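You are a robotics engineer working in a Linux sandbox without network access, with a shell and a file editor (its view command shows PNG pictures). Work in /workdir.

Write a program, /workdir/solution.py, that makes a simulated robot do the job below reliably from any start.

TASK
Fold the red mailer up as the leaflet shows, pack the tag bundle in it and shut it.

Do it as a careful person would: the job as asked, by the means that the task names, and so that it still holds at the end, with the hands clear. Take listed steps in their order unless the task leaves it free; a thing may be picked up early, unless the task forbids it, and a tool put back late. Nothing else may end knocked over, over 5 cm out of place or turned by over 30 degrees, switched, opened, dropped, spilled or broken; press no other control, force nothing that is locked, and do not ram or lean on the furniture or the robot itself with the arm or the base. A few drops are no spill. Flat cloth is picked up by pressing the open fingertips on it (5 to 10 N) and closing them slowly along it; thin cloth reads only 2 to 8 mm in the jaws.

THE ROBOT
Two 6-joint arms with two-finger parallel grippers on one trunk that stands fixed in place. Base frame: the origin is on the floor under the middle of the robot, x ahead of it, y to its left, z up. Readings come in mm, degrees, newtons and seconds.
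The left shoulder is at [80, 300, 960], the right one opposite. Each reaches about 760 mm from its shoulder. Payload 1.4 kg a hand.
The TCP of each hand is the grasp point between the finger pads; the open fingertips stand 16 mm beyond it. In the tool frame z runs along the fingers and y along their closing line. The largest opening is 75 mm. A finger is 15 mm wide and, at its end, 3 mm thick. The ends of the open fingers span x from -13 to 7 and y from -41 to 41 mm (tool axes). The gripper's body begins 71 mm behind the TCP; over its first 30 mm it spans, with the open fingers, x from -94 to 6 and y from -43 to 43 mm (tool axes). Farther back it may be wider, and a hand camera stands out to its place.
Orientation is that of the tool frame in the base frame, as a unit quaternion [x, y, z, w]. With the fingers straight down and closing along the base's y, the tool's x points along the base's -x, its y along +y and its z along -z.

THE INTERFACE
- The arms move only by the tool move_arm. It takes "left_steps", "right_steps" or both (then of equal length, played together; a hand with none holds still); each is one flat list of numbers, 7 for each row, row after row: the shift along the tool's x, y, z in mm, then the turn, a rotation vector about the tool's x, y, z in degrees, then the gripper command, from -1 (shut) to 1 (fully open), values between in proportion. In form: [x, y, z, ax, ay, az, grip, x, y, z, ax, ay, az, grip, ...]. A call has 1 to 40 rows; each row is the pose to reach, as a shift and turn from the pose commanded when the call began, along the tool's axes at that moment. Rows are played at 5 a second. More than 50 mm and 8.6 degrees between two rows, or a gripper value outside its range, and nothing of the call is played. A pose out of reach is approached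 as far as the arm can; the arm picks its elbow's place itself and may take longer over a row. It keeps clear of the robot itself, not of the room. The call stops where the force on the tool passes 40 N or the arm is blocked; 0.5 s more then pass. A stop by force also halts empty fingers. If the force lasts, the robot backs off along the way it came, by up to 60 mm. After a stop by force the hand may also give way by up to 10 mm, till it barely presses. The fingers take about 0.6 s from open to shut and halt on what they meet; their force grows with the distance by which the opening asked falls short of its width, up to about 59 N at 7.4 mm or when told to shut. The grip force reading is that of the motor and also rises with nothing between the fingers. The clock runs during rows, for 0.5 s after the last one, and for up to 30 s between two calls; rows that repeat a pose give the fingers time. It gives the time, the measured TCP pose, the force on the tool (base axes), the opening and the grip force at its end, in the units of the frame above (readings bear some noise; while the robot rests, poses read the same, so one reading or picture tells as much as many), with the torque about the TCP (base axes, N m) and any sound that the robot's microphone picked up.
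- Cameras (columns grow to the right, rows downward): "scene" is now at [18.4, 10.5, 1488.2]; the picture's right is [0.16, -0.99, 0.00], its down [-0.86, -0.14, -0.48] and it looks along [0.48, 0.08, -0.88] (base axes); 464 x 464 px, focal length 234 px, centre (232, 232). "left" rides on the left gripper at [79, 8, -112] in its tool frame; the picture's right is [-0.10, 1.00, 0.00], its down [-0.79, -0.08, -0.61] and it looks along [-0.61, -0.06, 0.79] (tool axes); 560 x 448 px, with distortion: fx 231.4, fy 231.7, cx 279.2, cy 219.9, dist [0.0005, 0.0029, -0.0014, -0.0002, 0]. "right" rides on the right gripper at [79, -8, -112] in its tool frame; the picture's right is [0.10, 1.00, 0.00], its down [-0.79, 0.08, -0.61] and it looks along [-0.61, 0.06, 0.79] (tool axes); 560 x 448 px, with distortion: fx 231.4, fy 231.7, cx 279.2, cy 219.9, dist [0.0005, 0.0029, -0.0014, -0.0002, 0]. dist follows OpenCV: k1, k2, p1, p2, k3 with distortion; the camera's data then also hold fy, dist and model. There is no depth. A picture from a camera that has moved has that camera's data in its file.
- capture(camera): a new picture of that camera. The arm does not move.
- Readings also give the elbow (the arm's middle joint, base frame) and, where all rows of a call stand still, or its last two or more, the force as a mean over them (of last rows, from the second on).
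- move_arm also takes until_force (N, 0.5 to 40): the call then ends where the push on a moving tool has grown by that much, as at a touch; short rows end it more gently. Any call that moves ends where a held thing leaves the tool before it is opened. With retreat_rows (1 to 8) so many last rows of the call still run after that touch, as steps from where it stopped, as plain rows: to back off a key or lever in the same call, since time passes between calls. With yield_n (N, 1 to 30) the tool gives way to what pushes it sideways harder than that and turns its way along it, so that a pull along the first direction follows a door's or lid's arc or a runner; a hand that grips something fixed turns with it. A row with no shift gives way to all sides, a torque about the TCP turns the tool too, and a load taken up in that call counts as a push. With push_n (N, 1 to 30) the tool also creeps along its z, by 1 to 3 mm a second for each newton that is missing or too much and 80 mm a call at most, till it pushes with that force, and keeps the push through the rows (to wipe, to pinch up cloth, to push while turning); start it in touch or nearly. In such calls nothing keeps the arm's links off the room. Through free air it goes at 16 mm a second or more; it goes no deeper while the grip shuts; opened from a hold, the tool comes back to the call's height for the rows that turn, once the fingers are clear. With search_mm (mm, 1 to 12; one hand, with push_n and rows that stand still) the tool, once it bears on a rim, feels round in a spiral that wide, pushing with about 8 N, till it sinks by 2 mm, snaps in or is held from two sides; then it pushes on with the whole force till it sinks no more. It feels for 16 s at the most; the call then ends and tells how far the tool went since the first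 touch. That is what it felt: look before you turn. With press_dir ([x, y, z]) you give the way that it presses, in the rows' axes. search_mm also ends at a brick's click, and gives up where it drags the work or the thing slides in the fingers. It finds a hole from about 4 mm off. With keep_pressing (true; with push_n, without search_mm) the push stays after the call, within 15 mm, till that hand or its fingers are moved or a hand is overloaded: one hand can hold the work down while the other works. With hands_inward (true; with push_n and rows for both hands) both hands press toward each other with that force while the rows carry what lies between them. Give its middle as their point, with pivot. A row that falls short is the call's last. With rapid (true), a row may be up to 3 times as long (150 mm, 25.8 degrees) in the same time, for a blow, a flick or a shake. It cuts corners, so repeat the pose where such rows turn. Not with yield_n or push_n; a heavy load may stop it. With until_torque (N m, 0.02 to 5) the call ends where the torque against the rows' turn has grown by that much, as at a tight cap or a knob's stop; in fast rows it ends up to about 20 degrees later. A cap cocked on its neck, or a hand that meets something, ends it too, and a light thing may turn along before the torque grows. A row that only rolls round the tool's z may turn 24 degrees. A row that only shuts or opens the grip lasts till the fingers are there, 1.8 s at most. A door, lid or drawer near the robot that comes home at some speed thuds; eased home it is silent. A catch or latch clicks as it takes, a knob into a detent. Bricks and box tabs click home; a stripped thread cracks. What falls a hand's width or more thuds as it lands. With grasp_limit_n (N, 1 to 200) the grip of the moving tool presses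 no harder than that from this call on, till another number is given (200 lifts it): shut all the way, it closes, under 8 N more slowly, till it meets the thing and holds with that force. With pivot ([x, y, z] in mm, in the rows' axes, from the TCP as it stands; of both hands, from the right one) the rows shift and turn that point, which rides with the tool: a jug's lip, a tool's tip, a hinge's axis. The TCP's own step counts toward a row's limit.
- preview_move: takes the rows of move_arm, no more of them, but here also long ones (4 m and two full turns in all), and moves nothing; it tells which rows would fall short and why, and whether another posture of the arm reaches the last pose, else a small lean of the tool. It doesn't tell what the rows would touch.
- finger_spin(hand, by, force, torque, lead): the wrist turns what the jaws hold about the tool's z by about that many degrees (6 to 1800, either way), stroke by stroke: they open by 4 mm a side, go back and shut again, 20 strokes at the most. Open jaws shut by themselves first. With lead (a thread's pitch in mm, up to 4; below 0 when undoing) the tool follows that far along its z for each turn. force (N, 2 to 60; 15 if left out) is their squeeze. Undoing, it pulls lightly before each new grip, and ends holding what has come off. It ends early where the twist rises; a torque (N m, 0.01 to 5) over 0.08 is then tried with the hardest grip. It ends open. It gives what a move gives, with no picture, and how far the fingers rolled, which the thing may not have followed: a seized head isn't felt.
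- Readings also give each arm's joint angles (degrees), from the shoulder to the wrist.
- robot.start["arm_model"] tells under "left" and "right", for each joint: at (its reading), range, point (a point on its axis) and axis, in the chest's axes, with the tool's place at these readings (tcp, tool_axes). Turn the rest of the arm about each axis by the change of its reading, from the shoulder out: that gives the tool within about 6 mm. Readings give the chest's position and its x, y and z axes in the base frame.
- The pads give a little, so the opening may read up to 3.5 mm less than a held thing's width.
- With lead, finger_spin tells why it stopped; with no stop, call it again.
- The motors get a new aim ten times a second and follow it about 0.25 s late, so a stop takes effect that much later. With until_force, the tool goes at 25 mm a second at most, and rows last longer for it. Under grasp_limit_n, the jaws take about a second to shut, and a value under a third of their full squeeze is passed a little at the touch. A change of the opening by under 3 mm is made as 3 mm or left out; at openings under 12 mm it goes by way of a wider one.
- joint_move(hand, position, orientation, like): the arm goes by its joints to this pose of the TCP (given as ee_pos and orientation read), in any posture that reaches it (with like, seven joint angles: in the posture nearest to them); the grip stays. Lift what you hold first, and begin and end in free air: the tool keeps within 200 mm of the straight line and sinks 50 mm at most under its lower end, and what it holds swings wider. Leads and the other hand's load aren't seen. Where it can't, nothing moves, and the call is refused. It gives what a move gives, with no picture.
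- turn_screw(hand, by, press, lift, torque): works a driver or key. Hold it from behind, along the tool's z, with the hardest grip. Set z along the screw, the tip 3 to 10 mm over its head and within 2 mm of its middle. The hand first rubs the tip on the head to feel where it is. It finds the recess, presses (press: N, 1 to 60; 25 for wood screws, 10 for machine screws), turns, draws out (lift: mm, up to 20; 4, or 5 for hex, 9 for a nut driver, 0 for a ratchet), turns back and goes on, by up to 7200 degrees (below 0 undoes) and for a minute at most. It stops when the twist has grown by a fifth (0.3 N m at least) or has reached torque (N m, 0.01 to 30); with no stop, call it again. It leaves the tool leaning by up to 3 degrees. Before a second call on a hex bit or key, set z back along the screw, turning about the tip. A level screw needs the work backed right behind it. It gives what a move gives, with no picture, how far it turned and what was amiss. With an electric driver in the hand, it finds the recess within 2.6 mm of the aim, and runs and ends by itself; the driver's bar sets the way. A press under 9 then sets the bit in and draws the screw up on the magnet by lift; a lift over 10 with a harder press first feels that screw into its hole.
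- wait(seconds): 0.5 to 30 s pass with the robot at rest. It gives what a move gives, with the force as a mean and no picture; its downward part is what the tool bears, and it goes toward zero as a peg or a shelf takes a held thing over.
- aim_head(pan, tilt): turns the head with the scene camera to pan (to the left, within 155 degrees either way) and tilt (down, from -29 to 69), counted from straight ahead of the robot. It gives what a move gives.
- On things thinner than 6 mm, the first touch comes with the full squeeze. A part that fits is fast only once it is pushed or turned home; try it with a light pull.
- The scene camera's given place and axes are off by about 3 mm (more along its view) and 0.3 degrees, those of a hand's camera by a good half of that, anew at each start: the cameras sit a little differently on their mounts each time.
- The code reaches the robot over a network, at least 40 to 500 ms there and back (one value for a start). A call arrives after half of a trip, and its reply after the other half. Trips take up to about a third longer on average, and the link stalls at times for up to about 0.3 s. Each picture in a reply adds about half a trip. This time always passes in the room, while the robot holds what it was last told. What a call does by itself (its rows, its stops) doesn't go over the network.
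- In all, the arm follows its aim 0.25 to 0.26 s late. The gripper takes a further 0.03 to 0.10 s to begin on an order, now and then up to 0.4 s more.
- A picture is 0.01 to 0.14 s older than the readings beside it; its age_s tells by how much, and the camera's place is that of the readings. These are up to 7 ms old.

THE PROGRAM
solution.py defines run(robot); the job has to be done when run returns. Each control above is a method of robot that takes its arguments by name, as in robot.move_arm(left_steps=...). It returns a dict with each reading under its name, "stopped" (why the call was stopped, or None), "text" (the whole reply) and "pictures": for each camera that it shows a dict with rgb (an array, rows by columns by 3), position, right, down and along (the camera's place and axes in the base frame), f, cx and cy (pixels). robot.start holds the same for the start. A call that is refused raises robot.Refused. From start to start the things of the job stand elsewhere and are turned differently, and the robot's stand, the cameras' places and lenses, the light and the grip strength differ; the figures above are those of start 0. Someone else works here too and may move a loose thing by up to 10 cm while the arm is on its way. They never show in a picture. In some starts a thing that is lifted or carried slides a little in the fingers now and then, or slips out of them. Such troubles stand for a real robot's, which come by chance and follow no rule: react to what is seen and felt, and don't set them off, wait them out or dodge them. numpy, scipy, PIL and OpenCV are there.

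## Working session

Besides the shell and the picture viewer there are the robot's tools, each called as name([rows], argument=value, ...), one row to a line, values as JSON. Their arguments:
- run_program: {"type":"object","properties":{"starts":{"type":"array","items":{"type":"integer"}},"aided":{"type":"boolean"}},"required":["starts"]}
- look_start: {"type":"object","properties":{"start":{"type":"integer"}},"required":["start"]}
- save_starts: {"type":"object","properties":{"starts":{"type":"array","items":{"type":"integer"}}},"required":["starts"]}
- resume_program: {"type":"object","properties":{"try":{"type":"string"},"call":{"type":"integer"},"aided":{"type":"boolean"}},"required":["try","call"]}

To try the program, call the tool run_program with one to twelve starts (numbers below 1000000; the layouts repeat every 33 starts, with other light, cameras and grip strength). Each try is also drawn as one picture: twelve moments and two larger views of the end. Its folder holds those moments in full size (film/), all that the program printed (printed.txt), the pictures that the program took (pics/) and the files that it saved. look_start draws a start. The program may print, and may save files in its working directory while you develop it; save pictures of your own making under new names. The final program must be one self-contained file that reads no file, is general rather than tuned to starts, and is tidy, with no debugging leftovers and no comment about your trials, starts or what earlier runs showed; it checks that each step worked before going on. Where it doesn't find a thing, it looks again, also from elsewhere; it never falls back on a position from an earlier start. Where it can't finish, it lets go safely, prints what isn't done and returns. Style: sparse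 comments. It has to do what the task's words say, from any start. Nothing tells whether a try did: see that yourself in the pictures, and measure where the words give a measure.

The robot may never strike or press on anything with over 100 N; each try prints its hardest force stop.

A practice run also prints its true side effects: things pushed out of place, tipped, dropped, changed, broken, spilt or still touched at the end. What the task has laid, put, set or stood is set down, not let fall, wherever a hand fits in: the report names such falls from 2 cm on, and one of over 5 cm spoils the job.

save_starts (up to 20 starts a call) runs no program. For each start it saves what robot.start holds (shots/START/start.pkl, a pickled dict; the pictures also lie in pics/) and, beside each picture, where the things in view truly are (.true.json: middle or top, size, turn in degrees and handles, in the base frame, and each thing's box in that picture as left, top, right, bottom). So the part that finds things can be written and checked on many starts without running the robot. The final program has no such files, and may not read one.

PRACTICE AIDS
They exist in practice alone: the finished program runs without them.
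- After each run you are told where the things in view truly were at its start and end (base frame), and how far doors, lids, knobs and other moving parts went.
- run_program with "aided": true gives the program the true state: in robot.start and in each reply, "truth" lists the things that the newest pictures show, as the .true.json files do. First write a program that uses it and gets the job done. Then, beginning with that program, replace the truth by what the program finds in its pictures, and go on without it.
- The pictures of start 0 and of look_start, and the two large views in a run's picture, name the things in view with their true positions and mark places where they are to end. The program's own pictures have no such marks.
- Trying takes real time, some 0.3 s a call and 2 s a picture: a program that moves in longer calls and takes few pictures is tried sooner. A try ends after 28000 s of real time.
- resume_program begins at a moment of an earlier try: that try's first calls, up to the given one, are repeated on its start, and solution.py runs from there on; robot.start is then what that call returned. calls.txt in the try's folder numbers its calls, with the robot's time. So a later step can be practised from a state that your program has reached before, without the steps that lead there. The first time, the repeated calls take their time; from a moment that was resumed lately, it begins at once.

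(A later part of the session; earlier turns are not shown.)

View /workdir/v/a.png

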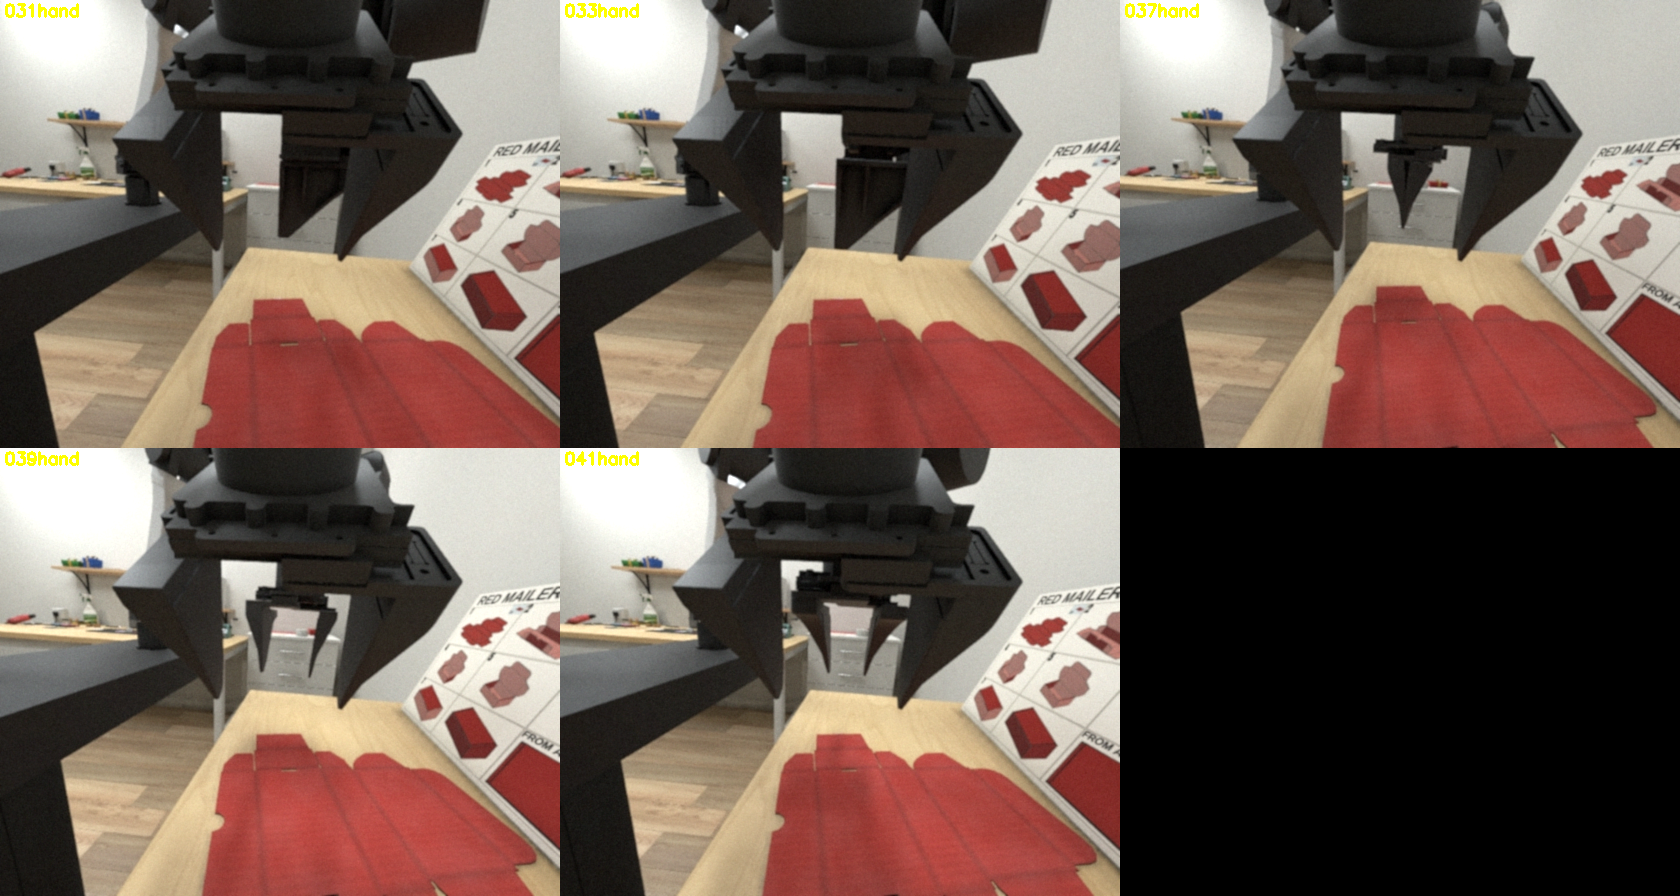

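```bash
cd /workdir && ls -la . dev runs && cat mk.sh && wc -l dev/*.py
```

```text
.:
total 80
drwxr-xr-x  9 agent agent  4096 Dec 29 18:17 .
drwxr-xr-x 22 root  root   4096 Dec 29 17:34 ..
drwxr-xr-x  2 agent agent  4096 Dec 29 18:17 __pycache__
drwxr-xr-x  2 agent agent  4096 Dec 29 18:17 dev
-rwxr-xr-x  1 agent agent   109 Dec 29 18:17 mk.sh
drwxr-xr-x  2 agent agent  4096 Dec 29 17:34 pics
drwxr-xr-x 13 agent agent  4096 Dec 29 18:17 runs
-rw-r--r--  1 agent agent  1451 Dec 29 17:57 sheet.py
drwxr-xr-x 35 agent agent  4096 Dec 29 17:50 shots
-rw-r--r--  1 agent agent 26134 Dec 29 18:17 solution.py
drwxr-xr-x  3 agent agent  4096 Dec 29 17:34 start0
-rw-r--r--  1 agent agent   983 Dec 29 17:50 tab.py
drwxr-xr-x  2 agent agent  4096 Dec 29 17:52 v

dev:
total 3172
drwxr-xr-x 2 agent agent    4096 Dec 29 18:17 .
drwxr-xr-x 9 agent agent    4096 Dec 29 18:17 ..
-rw-r--r-- 1 agent agent    4237 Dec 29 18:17 a_kin.py
-rw-r--r-- 1 agent agent     897 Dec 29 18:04 avg.py
-rw-r--r-- 1 agent agent    3382 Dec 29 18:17 b_model.py
-rw-r--r-- 1 agent agent 2947014 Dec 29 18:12 ba.pkl
-rw-r--r-- 1 agent agent    4287 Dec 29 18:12 ba.py
-rw-r--r-- 1 agent agent  172849 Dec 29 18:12 ba2.pkl
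-rw-r--r-- 1 agent agent    1788 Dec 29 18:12 ba2.py
-rw-r--r-- 1 agent agent    2823 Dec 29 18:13 ba3.py
-rw-r--r-- 1 agent agent    1600 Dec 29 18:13 ba4.py
-rw-r--r-- 1 agent agent     686 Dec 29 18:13 ba5.py
-rw-r--r-- 1 agent agent    1576 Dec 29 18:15 ba6.py
-rw-r--r-- 1 agent agent    4914 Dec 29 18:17 c_view.py
-rw-r--r-- 1 agent agent    7059 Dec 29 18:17 d_arm.py
-rw-r--r-- 1 agent agent    5929 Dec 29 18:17 dbg.py
-rw-r--r-- 1 agent agent     819 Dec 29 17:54 e1.py
-rw-r--r-- 1 agent agent    1721 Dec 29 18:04 e2.py
-rw-r--r-- 1 agent agent    1775 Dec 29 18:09 e3.py
-rw-r--r-- 1 agent agent     613 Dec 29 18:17 e4.py
-rw-r--r-- 1 agent agent    2628 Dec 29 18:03 kin.py
-rw-r--r-- 1 agent agent    4069 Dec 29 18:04 mosaic.py
-rw-r--r-- 1 agent agent    5359 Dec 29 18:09 mot.py
-rw-r--r-- 1 agent agent    1048 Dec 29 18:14 stiff.py
-rw-r--r-- 1 agent agent     680 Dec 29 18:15 table.py
-rw-r--r-- 1 agent agent     738 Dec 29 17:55 vis0.py

runs:
total 52
drwxr-xr-x 13 agent agent 4096 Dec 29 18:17 .
drwxr-xr-x  9 agent agent 4096 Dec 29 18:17 ..
drwxr-xr-x  3 agent agent 4096 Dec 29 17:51 003_start2
drwxr-xr-x  4 agent agent 4096 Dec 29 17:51 004_start0
drwxr-xr-x  4 agent agent 4096 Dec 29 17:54 005_start0
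drwxr-xr-x  4 agent agent 4096 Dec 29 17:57 006_start11
drwxr-xr-x  4 agent agent 4096 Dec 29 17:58 007_start11
drwxr-xr-x  4 agent agent 4096 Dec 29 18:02 008_start11
drwxr-xr-x  4 agent agent 4096 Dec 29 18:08 009_start11
drwxr-xr-x  4 agent agent 4096 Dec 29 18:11 010_start11
drwxr-xr-x  4 agent agent 4096 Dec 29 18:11 010_start24
drwxr-xr-x  4 agent agent 4096 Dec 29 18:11 010_start3
drwxr-xr-x  4 agent agent 4096 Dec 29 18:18 011_start11
#!/bin/bash
cd /workdir; cat dev/[a-d]_*.py dev/dbg.py "$@" > solution.py; python3 -m py_compile solution.py
  114 dev/a_kin.py
   17 dev/avg.py
   82 dev/b_model.py
   67 dev/ba.py
   28 dev/ba2.py
   42 dev/ba3.py
   30 dev/ba4.py
   10 dev/ba5.py
   29 dev/ba6.py
  105 dev/c_view.py
  166 dev/d_arm.py
   86 dev/dbg.py
   19 dev/e1.py
   28 dev/e2.py
   32 dev/e3.py
   12 dev/e4.py
   62 dev/kin.py
   60 dev/mosaic.py
  112 dev/mot.py
   20 dev/stiff.py
   12 dev/table.py
   15 dev/vis0.py
 1148 total
```

```bash
cd /workdir && cat dev/a_kin.py dev/b_model.py dev/c_view.py
```

```text
import cv2
import numpy as np
from scipy.ndimage import map_coordinates
from scipy.optimize import least_squares
from scipy.spatial.transform import Rotation

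HANDS = ('left', 'right')
SIGN = {'left': 1.0, 'right': -1.0}
OTHER = {'left': 'right', 'right': 'left'}
TABLE = 740.0
UP = np.array([0.0, 0.0, 1.0])

# ---------------------------------------------------------------- arms

LIMITS = np.array([[-148, 173], [-88, 118], [2, 175], [-88, 88], [2, 178], [-118, 118]], float)
ZERO = np.array([0, 0, 13.77, -13.77, 90, 0])
UPPER, FORE, LINK = 264.0, 252.25, 74.0
WRIST = np.array([-44.0, 0.0, -166.3])
STIFF = np.array([340, 430, 300, 18, 18, 16.0])  # N m / rad
FLEX = 0.2  # share of a joint's give that its motor doesn't read
# joint offsets, shoulder shift and tilt, camera shift and turn
CAL_MEAN = np.array([0, 0.25, 0.1, 0, 0, 0, 0, 0, -1.5, 0.1, -0.85, 0, 0, 0, 0, 0, 0])
CAL_SD = np.array([0.5, 0.5, 0.5, 2.5, 2.5, 2.5, 12, 8, 3, 0.3, 0.4, 1.5, 1.5, 2, 0.2, 0.2, 0.2])


def vec(*a):
    return np.array(a, float)


def unit(v):
    v = np.asarray(v, float)
    return v / np.linalg.norm(v)


def cross(a, b):
    return np.array([a[1] * b[2] - a[2] * b[1], a[2] * b[0] - a[0] * b[2], a[0] * b[1] - a[1] * b[0]])


def spin(degrees):
    return cv2.Rodrigues(np.radians(np.asarray(degrees, float)))[0]


def rotvec(R):
    return Rotation.from_matrix(R).as_rotvec(degrees=True)


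def frame(z, x):
    z = unit(z)
    x = unit(np.asarray(x, float) - z * np.dot(x, z))
    return np.column_stack([x, cross(z, x), z])


def wrap(degrees):
    return (degrees + 180) % 360 - 180


def shoulder(hand):
    return vec(60, 300 * SIGN[hand], 960)


def ik(hand, p, R):
    """Joint angles of a TCP pose, and by how many degrees they stay inside their ranges."""
    s = SIGN[hand]
    w = p + R @ WRIST - shoulder(hand)
    a = np.arctan2(w[1], w[0])
    out, side = vec(np.cos(a), np.sin(a), 0), vec(-np.sin(a), np.cos(a), 0)
    z = R[:, 2]
    pitch = np.arctan2(z @ out, z[2]) % (2 * np.pi)
    r, h = np.hypot(w[0], w[1]) - 20 - LINK * np.sin(pitch), w[2] - LINK * np.cos(pitch)
    d = np.hypot(r, h)
    elbow = np.arccos(np.clip((d * d - UPPER ** 2 - FORE ** 2) / (2 * UPPER * FORE), -1, 1))
    lift = np.arctan2(r, h) - np.arctan2(FORE * np.sin(elbow), UPPER + FORE * np.cos(elbow))
    x0 = out * np.cos(pitch) - UP * np.sin(pitch)
    roll = np.arctan2(cross(x0, R[:, 0]) @ z, x0 @ R[:, 0])
    yaw = np.arcsin(np.clip(z @ side, -1, 1))
    q = np.degrees([-s * a, lift, elbow, pitch - lift - elbow, s * yaw, -s * roll]) + ZERO
    return q, min((q - LIMITS[:, 0]).min(), (LIMITS[:, 1] - q).min(), (UPPER + FORE - d) / 2)


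def fk(hand, q):
    """TCP pose at the joint angles q, with each joint's axis and a point on it."""
    s = SIGN[hand]
    q = np.radians(q - ZERO)
    a = -s * q[0]
    out, side = vec(np.cos(a), np.sin(a), 0), vec(-np.sin(a), np.cos(a), 0)
    way = [out * np.sin(t) + UP * np.cos(t) for t in np.cumsum(q[1:4])]
    points = np.cumsum([shoulder(hand), 20 * out, UPPER * way[0], FORE * way[1], LINK * way[2], 0 * UP], axis=0)
    x0 = cross(side, way[2])
    z = way[2] * np.cos(q[4]) + side * np.sin(s * q[4])
    x = x0 * np.cos(q[5]) - s * cross(z, x0) * np.sin(q[5])
    R = np.column_stack([x, cross(z, x), z])
    return points[5] - R @ WRIST, R, np.array([-s * UP, side, side, side, -s * x0, -s * z]), points


def levers(axes, points, at):
    """Joint torques (N m) for each newton at a point."""
    return np.cross(axes, at - points) / 1000


def sag(hand, q):
    p, R, axes, points = fk(hand, q)
    torque = np.zeros(6)
    for centre, mass, n in (((points[1] + points[2]) / 2, 1.4, 2), ((points[2] + points[3]) / 2, 1.0, 3),
                            ((points[3] + points[4]) / 2, 0.45, 4), (points[4] + 20 * R[:, 2], 0.4, 5),
                            (p + R @ vec(-35, 0, -95), 0.6, 6)):
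        torque[:n] -= 9.81 * mass * levers(axes[:n], points[:n], centre)[:, 2]
    return FLEX * np.degrees(torque / STIFF)


def true_pose(hand, cal, q):
    """Where the tool truly is, q being the read angles with their unread give added."""
    p, R = fk(hand, q + cal[:6])[:2]
    B = spin([cal[9], cal[10], 0])
    return shoulder(hand) + cal[6:9] + B @ (p - shoulder(hand)), B @ R


# ---------------------------------------------------------------- the mailer
# Its frame: origin on the table under the middle of the bottom, u along the box, v toward the lid, z up.

CARD = 1.6
SIDE, TOP, INNER, END = 80.8, 127.8, 132.55, 178.0
WALL, RIM, LID, TUCK, TIP = 46.0, 92.7, 93.1, 182.7, 223.9
EAR, WING = 78.4, 72.4


def both_sides(half):
    return half + [(-u, v) for u, v in half[::-1] if u]


def build_panels():
    """name: (parent, point on the crease, its direction, outline when flat)."""
    notch = [(0, -82), (5.5, -83.4), (9.3, -87), (10.8, -RIM)]
    ear = [(EAR, 47.8), (116, 47.8), (120.1, 52), (120.1, 75.3), (95.2, 90.2), (EAR, 91.2)]
    wing = [(WING, 95), (81.4, 96.7), (92.4, 104.8), (102.8, 118.1), (111.2, 132.9), (111.2, 164.2), (WING, 177.8)]
    tuck = [(68.3, TUCK), (68.3, 203.4), (66, 213), (57.6, 221.2), (48.5, TIP)]
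    panels = {
        'bottom': (None, None, None, both_sides([(SIDE, -WALL), (SIDE, WALL)])),
        'front': ('bottom', (0, -WALL), (-1, 0), both_sides(notch + [(EAR, -RIM), (EAR, -WALL)])),
        'back': ('bottom', (0, WALL), (1, 0), both_sides([(EAR, WALL), (EAR, LID)])),
        'lid': ('back', (0, LID), (1, 0), both_sides([(WING, LID), (WING, TUCK)])),
        'tuck': ('lid', (0, TUCK), (1, 0), both_sides(tuck)),
    }
    for s in (-1, 1):
        for name, parent, u, outline in (
                ('outer', 'bottom', SIDE, [(SIDE, -46.4), (TOP, -46.4), (TOP, 46.4), (SIDE, 46.4)]),
                ('top', ('outer', s), TOP, [(TOP, -43.8), (INNER, -43.5), (INNER, 43.5), (TOP, 43.8)]),
                ('inner', ('top', s), INNER, [(INNER, -43.5), (END, -40.7), (END, 40.7), (INNER, 43.5)]),
                ('front ear', 'front', EAR, [(u, -v) for u, v in ear[::-1]]),
                ('back ear', 'back', EAR, ear),
                ('wing', 'lid', WING, wing)):
            panels[name, s] = (parent, (s * u, 0), (0, -s), [(s * u, v) for u, v in outline[::s]])
    return panels


PANELS = build_panels()
CREASES = [name for name in PANELS if name != 'bottom']


class Mailer:
    """Where the mailer stands and how far each crease is folded."""

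    def __init__(self, place, angles=None):
        self.place = np.array(place, float)  # x, y, turn of u
        self.angles = {**dict.fromkeys(CREASES, 0.0), **(angles or {})}
        self.R = spin([0, 0, self.place[2]])
        self.origin = vec(self.place[0], self.place[1], TABLE)
        self.poses = {'bottom': (self.R, self.origin)}

    def but(self, angles):
        return Mailer(self.place, {**self.angles, **angles})

    def pose(self, name):
        if name not in self.poses:
            parent, at, axis, _ = PANELS[name]
            R, t = self.pose(parent)
            Q, at = spin(vec(*axis, 0) * self.angles[name]), vec(*at, CARD / 2)
            self.poses[name] = R @ Q, t + R @ (at - Q @ at)
        return self.poses[name]

    def at(self, u, v, z=0.0, on='bottom'):
        R, t = self.pose(on)
        return t + R @ vec(u, v, z)

    def way(self, u, v, z=0.0, on='bottom'):
        return self.pose(on)[0] @ vec(u, v, z)

    def local(self, p, on='bottom'):
        R, t = self.pose(on)
        return (p - t) @ R

    def corners(self, name):
        R, t = self.pose(name)
        return OUTLINES[name] @ R.T + t


OUTLINES = {name: np.array([(u, v, CARD / 2) for u, v in panel[3]]) for name, panel in PANELS.items()}


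# ---------------------------------------------------------------- pictures

class View:
    """A picture with the place of its camera."""

    def __init__(self, picture, position=None, axes=None):
        self.picture = picture
        self.rgb = picture['rgb'].astype(np.float32)
        u, _, vt = np.linalg.svd(np.column_stack([picture[k] for k in ('right', 'down', 'along')]))
        self.position = np.array(picture['position'], float) if position is None else position
        self.axes = u @ vt if axes is None else axes
        self.focal = vec(picture['f'], picture.get('fy', picture['f']))
        self.centre = vec(picture['cx'], picture['cy'])
        self.dist = picture.get('dist', np.zeros(5))

    def project(self, points, nudge=None):
        position, axes = self.nudged(nudge)
        c = (points - position) @ axes
        z = np.where(c[..., 2] > 15, c[..., 2], np.nan)
        x, y = c[..., 0] / z, c[..., 1] / z
        k1, k2, p1, p2, k3 = self.dist
        r2 = np.minimum(x * x + y * y, 4)
        k = 1 + r2 * (k1 + r2 * (k2 + r2 * k3))
        xy = np.stack([x * k + 2 * p1 * x * y + p2 * (r2 + 2 * x * x), y * k + p1 * (r2 + 2 * y * y) + 2 * p2 * x * y], -1)
        return xy * self.focal + self.centre

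    def nudged(self, nudge):
        if nudge is None:
            return self.position, self.axes
        return self.position + nudge[:3], spin(nudge[3:]) @ self.axes

    def inside(self, px, margin=4):
        h, w = self.rgb.shape[:2]
        return (px[..., 0] > margin) & (px[..., 0] < w - margin) & (px[..., 1] > margin) & (px[..., 1] < h - margin)


def sample(image, px):
    return map_coordinates(image, [px[..., 1], px[..., 0]], order=1, mode='nearest')


def edge_points(step=3.5):
    """Points along each panel's outline: panel, point, outward normal, and whether another panel joins there."""
    rows = []
    for k, (name, outline) in enumerate(OUTLINES.items()):
        for a, b in zip(outline, np.roll(outline, -1, axis=0)):
            length = np.linalg.norm(b - a)
            n = cross(b - a, UP) / length
            count = int(length / step)
            for t in (np.arange(count) + 0.5) / max(count, 1):
                p = a + (b - a) * t
                if abs(p[0]) > END - 1 and abs(p[1]) < 12:
                    continue
                near = [max(cv2.pointPolygonTest(o[:, :2].astype(np.float32), tuple((p + n * d)[:2]), False)
                            for other, o in OUTLINES.items() if other != name) >= 0 for d in (0.5, 5)]
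                rows.append([k, *p, *n, near[0], near[1]])
    rows = np.array(rows)
    return rows[:, 0].astype(int), rows[:, 1:4], rows[:, 4:7], rows[:, 7] > 0, rows[:, 8] > 0


EDGE_PANEL, EDGE_POINT, EDGE_NORMAL, EDGE_JOINED, EDGE_NEAR = edge_points()


def peak(score):
    """Place of each row's highest score, between samples."""
    i, k = np.arange(len(score)), score.argmax(1).clip(1, score.shape[1] - 2)
    a, b, c = score[i, k - 1], score[i, k], score[i, k + 1]
    return k + np.clip(0.5 * (a - c) / np.minimum(a - 2 * b + c, -1e-3), -1, 1), np.where(np.minimum(a, c) > 0, b, 0)


def outline_edges(view, mailer, nudge, reach):
    """Where the flat blank's outline shows in a picture: points, pixels found and normals there."""
    free = ~EDGE_JOINED & ~EDGE_NEAR
    P, N = EDGE_POINT[free] @ mailer.R.T + mailer.origin, EDGE_NORMAL[free] @ mailer.R.T
    P[:, 2] += np.where(((view.nudged(nudge)[0] - P) * N).sum(1) > 0, -CARD / 2, CARD / 2)
    px = view.project(P, nudge)
    along = view.project(P + np.cross(UP, N), nudge) - px
    n = np.column_stack([along[:, 1], -along[:, 0]]) / np.linalg.norm(along, axis=1)[:, None]
    n *= np.sign((n * (view.project(P + N, nudge) - px)).sum(1))[:, None]
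    ok = view.inside(px) & np.isfinite(n[:, 0])
    P, px, n = P[ok], px[ok], n[ok]
    s = np.arange(-reach - 4, reach + 4.1, 0.5)
    line = px[:, None] + s[:, None] * n[:, None]
    r, g = sample(view.rgb[..., 0], line), sample(cv2.GaussianBlur(view.rgb[..., 1], (0, 0), 0.5), line)
    red = r > 1.8 * g + 4
    k, strength = peak((g[:, 10:-6] - g[:, 6:-10]) * red[:, :-16] * ~red[:, 16:])
    good = strength > 12
    return P[good], (px + (0.5 * k - reach)[:, None] * n)[good], n[good]


def camera_from_blank(view, mailer, reaches=(24, 16, 9, 4, 2)):
    """The camera's true place as the flat blank shows it, or None."""
    nudge = np.zeros(6)
    for reach in reaches:
        P, found, n = outline_edges(view, mailer, nudge, reach)
        if len(P) < 60:
            return None
        fit = least_squares(lambda x: np.r_[((view.project(P, x) - found) * n).sum(1), x[:3] / 30, x[3:] / 10],
                            nudge, loss='cauchy', f_scale=max(reach / 5, 0.5))
        nudge = fit.x
    spread = np.sqrt(np.diag(np.linalg.inv(fit.jac.T @ fit.jac)))
    if np.median(np.abs(fit.fun)) > 0.3 or spread[:3].max() > 4:
        return None
    return view.nudged(nudge)
```

```bash
cd /workdir && cat dev/d_arm.py dev/dbg.py dev/e4.py
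```

```text
# ---------------------------------------------------------------- moving

POINT = vec(0, 0, 16)  # the ends of the shut fingers, in the tool frame
SHUT, OPEN = 0.0, 75.0


class Aim:
    """A wanted place p of a point of the tool, with its orientation, opening and the force it is to push with."""

    def __init__(self, p, R, width=SHUT, push=(0, 0, 0), tip=POINT):
        self.p, self.R, self.width = np.array(p, float), R, width
        self.push, self.tip = np.array(push, float), np.array(tip, float)

    def but(self, **changes):
        return Aim(**{**vars(self), **changes})

    def shifted(self, by, **changes):
        return self.but(p=self.p + by, **changes)

    def about(self, tip):
        return self.but(p=self.p + self.R @ (tip - self.tip), tip=tip)

    def tcp(self):
        return self.p - self.R @ self.tip

    def toward(self, b, t):
        def mix(x, y):
            return x + (y - x) * t
        return Aim(mix(self.p, b.p), self.R @ spin(rotvec(self.R.T @ b.R) * t), mix(self.width, b.width),
                   mix(self.push, b.push), mix(self.tip, b.tip))


class Arm:
    def __init__(self, hand, reading):
        self.hand, self.cal = hand, CAL_MEAN.copy()
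        self.read(reading)
        self.sent = self.q.copy()
        self.aim = self.actual()

    def read(self, reading):
        R = Rotation.from_quat(reading[self.hand + '_orientation']).as_matrix()
        self.q = ik(self.hand, np.array(reading[self.hand + '_ee_pos'], float), R)[0]
        self.width = reading[self.hand + '_gripper_width']
        self.force = np.array(reading[self.hand + '_contact_force'], float)

    def bent(self):
        return self.q + sag(self.hand, self.q) + FLEX * (self.q - self.sent)

    def actual(self, tip=POINT):
        return Aim(*true_pose(self.hand, self.cal, self.bent()), self.width, tip=0 * UP).about(tip)

    def joints(self, aim):
        """The angles to command for an aim, and their margin."""
        B, base = spin([self.cal[9], self.cal[10], 0]), shoulder(self.hand)
        q, margin = ik(self.hand, base + B.T @ (aim.tcp() - base - self.cal[6:9]), B.T @ aim.R)
        p, R, axes, points = fk(self.hand, q)
        give = (1 + FLEX) * np.degrees(levers(axes, points, p + R @ aim.tip) @ aim.push / STIFF)
        return q - self.cal[:6] - sag(self.hand, q) + give, margin

    def aim_at(self, q, width):
        return Aim(*true_pose(self.hand, self.cal, q + sag(self.hand, q)), width, tip=0 * UP).about(POINT)

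    def pushing(self, tip=POINT):
        """The force that the tool pushes with, told from the joints' give."""
        p, R, axes, points = fk(self.hand, self.q)
        weight = 1 / vec(1.3, 1.5, 1.5, 0.1, 0.1, 0.1)
        A = levers(axes, points, p + R @ tip) * weight[:, None]
        return np.linalg.lstsq(A, np.radians(self.sent - self.q) * STIFF * weight, rcond=None)[0]


class Motion:
    def __init__(self, robot):
        self.robot = robot
        self.arms = {h: Arm(h, robot.start) for h in HANDS}
        self.heard = ''

    def line(self, hand, aims, speed=120, start=None):
        """Rows along straight lines through the aims."""
        arm = self.arms[hand]
        rows, a = [], start or arm.aim
        for b in aims:
            a = a.about(b.tip)
            (p0, R0), (p1, R1) = (fk(hand, arm.joints(x)[0])[:2] for x in (a, b))
            far = max(np.linalg.norm(p1 - p0), np.linalg.norm(b.p - a.p))
            n = int(max(far / (speed / 5), np.linalg.norm(rotvec(R0.T @ R1)) / min(7, speed / 10),
                        abs(b.width - a.width) / 25) + 0.99) or 1
            rows += [a.toward(b, (i + 1) / n) for i in range(n)]
            a = b
        return rows

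    def swing(self, hand, aim, start=None, pace=1.0):
        """Rows on which the joints turn evenly."""
        arm = self.arms[hand]
        start = start or arm.aim
        q0, q1 = arm.joints(start)[0], arm.joints(aim)[0]
        poses = [fk(hand, q0 + (q1 - q0) * t)[:2] for t in np.linspace(0, 1, 9)]
        steps = [max(np.linalg.norm(b[0] - a[0]) / 42, np.linalg.norm(rotvec(a[1].T @ b[1])) / 7.5)
                 for a, b in zip(poses, poses[1:])]
        n = int(max(8 * max(steps) / pace, abs(aim.width - start.width) / 25)) + 1
        return [arm.aim_at(q0 + (q1 - q0) * t, start.width + (aim.width - start.width) * t)
                for t in np.arange(1, n) / n] + [aim]

    def play(self, rows, **options):
        """Plays the rows of one hand or both; False where the robot stopped or fell short."""
        for first in range(0, max(map(len, rows.values())), 40):
            last = min(first + 40, max(map(len, rows.values())))
            steps, ends = {}, {}
            for hand, aims in rows.items():
                arm = self.arms[hand]
                p0, R0 = fk(hand, arm.sent)[:2]
                steps[hand + '_steps'] = numbers = []
                for i in range(first, last):
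                    aim = aims[min(i, len(aims) - 1)]
                    q = arm.joints(aim)[0]
                    p, R = fk(hand, q)[:2]
                    numbers += map(float, [*(R0.T @ (p - p0)), *rotvec(R0.T @ R), np.clip(aim.width / 37.5 - 1, -1, 1)])
                    ends[hand] = q, aim
            reply = self.robot.move_arm(**steps, **options)
            failed = self.take(reply, ends)
            if failed:
                return False
        return True

    def take(self, reply, ends):
        self.heard += reply['text']
        failed = bool(reply['stopped']) or 'out of reach' in reply['text']
        for hand, arm in self.arms.items():
            arm.read(reply)
            if hand in ends:
                arm.sent, arm.aim = ends[hand]
                if reply['stopped'] or hand + ' hand out of reach' in reply['text']:
                    arm.sent = arm.q.copy()
                    arm.aim = arm.actual().but(width=arm.aim.width)
        return failed

    def go(self, hand, *aims, speed=120, **options):
        return self.play({hand: self.line(hand, aims, speed)}, **options)

    def look(self, camera):
        picture = self.robot.capture(camera=camera)['pictures'][camera]
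        view = View(picture)
        if camera in HANDS:
            arm = self.arms[camera]
            p, R = fk(camera, arm.q)[:2]
            view.mount = arm.bent(), R.T @ (view.position - p), R.T @ view.axes
            view.position, view.axes = camera_pose(camera, arm.cal, view.mount)
        return view


def camera_pose(hand, cal, mount):
    q, offset, axes = mount
    p, R = true_pose(hand, cal, q)
    return p + R @ (offset + cal[11:14]), R @ spin(cal[14:17]) @ axes


def calibrate(hand, sights):
    """The arm's errors from views of the flat blank: (mount, camera position, camera axes) each."""
    def misfit(cal):
        rows = [(cal - CAL_MEAN) / CAL_SD]
        for mount, position, axes in sights:
            p, R = camera_pose(hand, cal, mount)
            rows += [(p - position) / 0.5, rotvec(R @ axes.T) / 0.1]
        return np.concatenate(rows)
    return least_squares(misfit, CAL_MEAN, loss='soft_l1', f_scale=3).x


import builtins, pickle, time
np.set_printoptions(precision=1, suppress=True, linewidth=200)
_out = open('out.txt', 'w')
def print(*a):
    builtins.print(*a, file=_out, flush=True)
TN = {'front wall':'front','back wall':'back','lid':'lid','tuck flap':'tuck'}
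for _s,_n in ((-1,'left'),(1,'right')):
    for _a,_b in (('outer wall','outer'),('wall top','top'),('inner wall','inner'),('front ear','front ear'),('back ear','back ear'),('lid wing','wing')): TN[f'{_n} {_a}']=(_b,_s)
PIV={'front':(0,-46),'back':(0,46),'lid':(0,93.1),'tuck':(0,182.7)}
for _s in(-1,1): PIV.update({('outer',_s):(_s*80.8,0),('top',_s):(_s*127.8,0),('inner',_s):(_s*132.55,0),('front ear',_s):(_s*78.4,-70),('back ear',_s):(_s*78.4,70),('wing',_s):(_s*72.4,137.1)})
def short(n): return n if isinstance(n,str) else 'LR'[n[1]>0]+''.join(w[0] for w in n[0].split())
def fmt(ang): return ' '.join(f'{short(k)}={v:.0f}' for k,v in ang.items() if abs(v)>0.9)
class Spy:
    """wraps the robot: counts calls, keeps the truth"""
    def __init__(self, robot):
        self.robot=robot; self.start=robot.start; self.Refused=robot.Refused; self.n=0; self.ang={}; self.m=None; self.t=0; self.bundle=None; self.pics=[]; self.tilt=0; self.z=741
        self.note(robot.start)
    def note(self,r):
        self.t=r.get('time',self.t); tr=r.get('truth') or []; self.truth=tr; self.seen={}; piv={}
        for t in tr:
            nm=t['name'].replace('red mailer ','')
            if nm in TN: self.seen[TN[nm]]=t['now']; piv[TN[nm]]=t['pivot']
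            if nm=='tag bundle': self.bundle=t
        self.ang.update(self.seen)
        for t in tr:
            if t['name']=='red mailer':
                x0=np.array([*t['centre'][:2],t['yaw']]); self.tilt=t['tilt']; self.z=t['centre'][2]
                def f(x):
                    m=Mailer(x,self.ang); return np.concatenate([(x-x0)]+[(m.at(*PIV[k],0.8,on=k)-p)[:2] for k,p in piv.items() if PANELS[k][0]=='bottom' or PANELS[k][0] in piv])
                self.m=Mailer(least_squares(f,x0,loss='soft_l1').x,self.ang)
        if self.m is not None: self.m=self.m.but(self.ang)
    def __getattr__(self,name):
        def call(**kw):
            r=getattr(self.robot,name)(**kw); self.n+=1
            if name!='preview_move': self.note(r)
            extra=[l for l in r['text'].split('\n') if not l.startswith(('left_','right_','time','chest','head','left joints','right joints','taken','every row'))]
            if extra and name!='capture': print('   !',self.n,extra)
            if name=='capture':
                self.last=r['pictures'][kw['camera']]
            return r
        return call
def show(M,h,tag='',m=None,tip=None):
    arm=M.arms[h]; m=m or M.robot.m; a=arm.actual(arm.aim.tip if tip is None else tip)
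    print(f"{M.robot.n} {tag} {h[0]} at{m.local(a.p)} err{(a.p-arm.aim.p)@m.R} push{arm.pushing(a.tip)@m.R} F{-arm.force@m.R} w{arm.width}")
def snap(M,cam,name=None,tag='',all=False):
    v=M.look(cam); S=M.robot
    if name: pickle.dump((v.picture,dict(position=v.position,axes=v.axes,place=S.m.place,ang=dict(S.ang),seen=S.seen,cam=cam,arms={h:vars(M.arms[h].actual()) for h in HANDS})),open(f'{S.n:03d}{name}.pkl','wb'))
    print('    ',tag,S.m.place,f'tilt {S.tilt} z {S.z}' if S.tilt else '',fmt(S.ang if all else S.seen))
    return v
def save_state(M,**more):
    pickle.dump(dict(arms={h:(a.cal,a.sent,vars(a.aim)) for h,a in M.arms.items()},ang=M.robot.ang,place=M.robot.m.place,**more),open(f'state{M.robot.n}.pk','wb')); print('STATE',M.robot.n)
HP = np.array([[0,0,16],[7,45,-71],[7,-45,-71],[-94,45,-71],[-94,-45,-71],[105,25,-100],[105,-25,-100],[105,25,-140],[105,-25,-140],[-44,0,-200]], float)
PARK=vec(-45,0,100,70,90,0)
def hop(M,h,aim,high=800):
    arm=M.arms[h]; q0,q1=arm.joints(arm.aim)[0],arm.joints(aim)[0]; lift=np.zeros(6)
    low=lambda q:(lambda p,R:(p+HP@R.T)[:,2].min())(*fk(h,q)[:2]); high=min(high,low(q0)-3,low(q1)-3)
    while min(low(a+(b-a)*t) for a,b in((q0,(q0+q1)/2+lift),((q0+q1)/2+lift,q1)) for t in np.linspace(0,1,9))<high and lift[1]>-30: lift[1]-=3
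    if lift[1]<0:
        mid=arm.aim_at((q0+q1)/2+lift,aim.width); return M.play({h:M.swing(h,mid)+M.swing(h,aim,mid)})
    return M.play({h:M.swing(h,aim)})
def dev_calibrate(M,m,n=6):
    rng=np.random.default_rng(1)
    U=np.array([(178,0),(-178,0),(178,40),(-178,40),(178,-40),(-178,-40),(100,-88),(-100,-88),(0,-92),(119,70),(-119,70),(108,150),(-108,150),(50,223),(-50,223)],float)
    P=np.array([m.at(*u) for u in U])
    M.play({h:M.swing(h,M.arms[h].aim_at(PARK,0)) for h in HANDS})
    for h in HANDS:
        arm=M.arms[h]; v=View(M.robot.start['pictures'][h]); p0=np.array(M.robot.start[h+'_ee_pos']); R0=Rotation.from_quat(M.robot.start[h+'_orientation']).as_matrix()
        cp=R0.T@(v.position-p0); C=R0.T@v.axes; Q=[]
        for it in range(60000):
            q=rng.uniform([-20,0,50,-30,35,-110],[80,90,160,85,145,110]); p,R,_,_=fk(h,q); H=p+HP@R.T
            if H[:,2].min()<795 or H[:,2].min()>880 or H[:,0].max()>560 or H[:,0].min()<150 or R[2,2]>-0.45: continue
            c=(P-p-R@cp)@R@C; uv=231*c[:,:2]/c[:,2:]+[279,220]
            vis=(c[:,2]>0)&(uv[:,0]>10)&(uv[:,0]<550)&(uv[:,1]>10)&(uv[:,1]<400)&~((abs(uv[:,0]-290)<130)&(uv[:,1]>260))&(c[:,2]<330)
            if vis.sum()>=11: Q.append(q)
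            if len(Q)>=30: break
        Q=np.array(Q); pick=[Q[np.abs(Q[:,5]).argmin()]]
        while len(pick)<n: pick.append(Q[np.min([np.linalg.norm((Q-p)*[2,1,1,1,1,0.6],axis=1) for p in pick],0).argmax()])
        sights=[]
        for q in sorted(pick,key=lambda q:q[5]):
            hop(M,h,arm.aim_at(q,0)); v=M.look(h); c=camera_from_blank(v,m)
            if c is None: print('no fit'); continue
            sights.append((v.mount,*c)); arm.cal=calibrate(h,sights); arm.aim=arm.aim_at(arm.sent,0)
            print('  sight',h,c[0]-v.position,rotvec(c[1]@v.axes.T))
        print(h,[round(float(x),2) for x in arm.cal]); hop(M,h,arm.aim_at(PARK,0))
def run(robot):
    S=Spy(robot); M=Motion(S); M.look('scene'); m=S.m
    dev_calibrate(M,m); save_state(M)
    # pictures of the left hand, by the right
    c=vec(380,60,880)
    for k,(x,w) in enumerate([((-1,0,0),0),((-1,0,0),75),((0,-1,0),0),((0,-1,0),75),((0,1,0),40)]):
        hop(M,'left',Aim(c,frame(-UP,x),w))
        if k==0: hop(M,'right',Aim(c+[0,-95,20],frame([0,0.8,-1],[0,-1,0]),75))
        if k==2: M.go('right',Aim(c+[0,-135,20],frame([0,0.8,-1],[0,-1,0]),75))
        if k==1: pass
        snap(M,'right','hand')
        if k==1: M.go('right',Aim(c+[0,-135,20],frame([0,0.8,-1],[0,-1,0]),75))
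```

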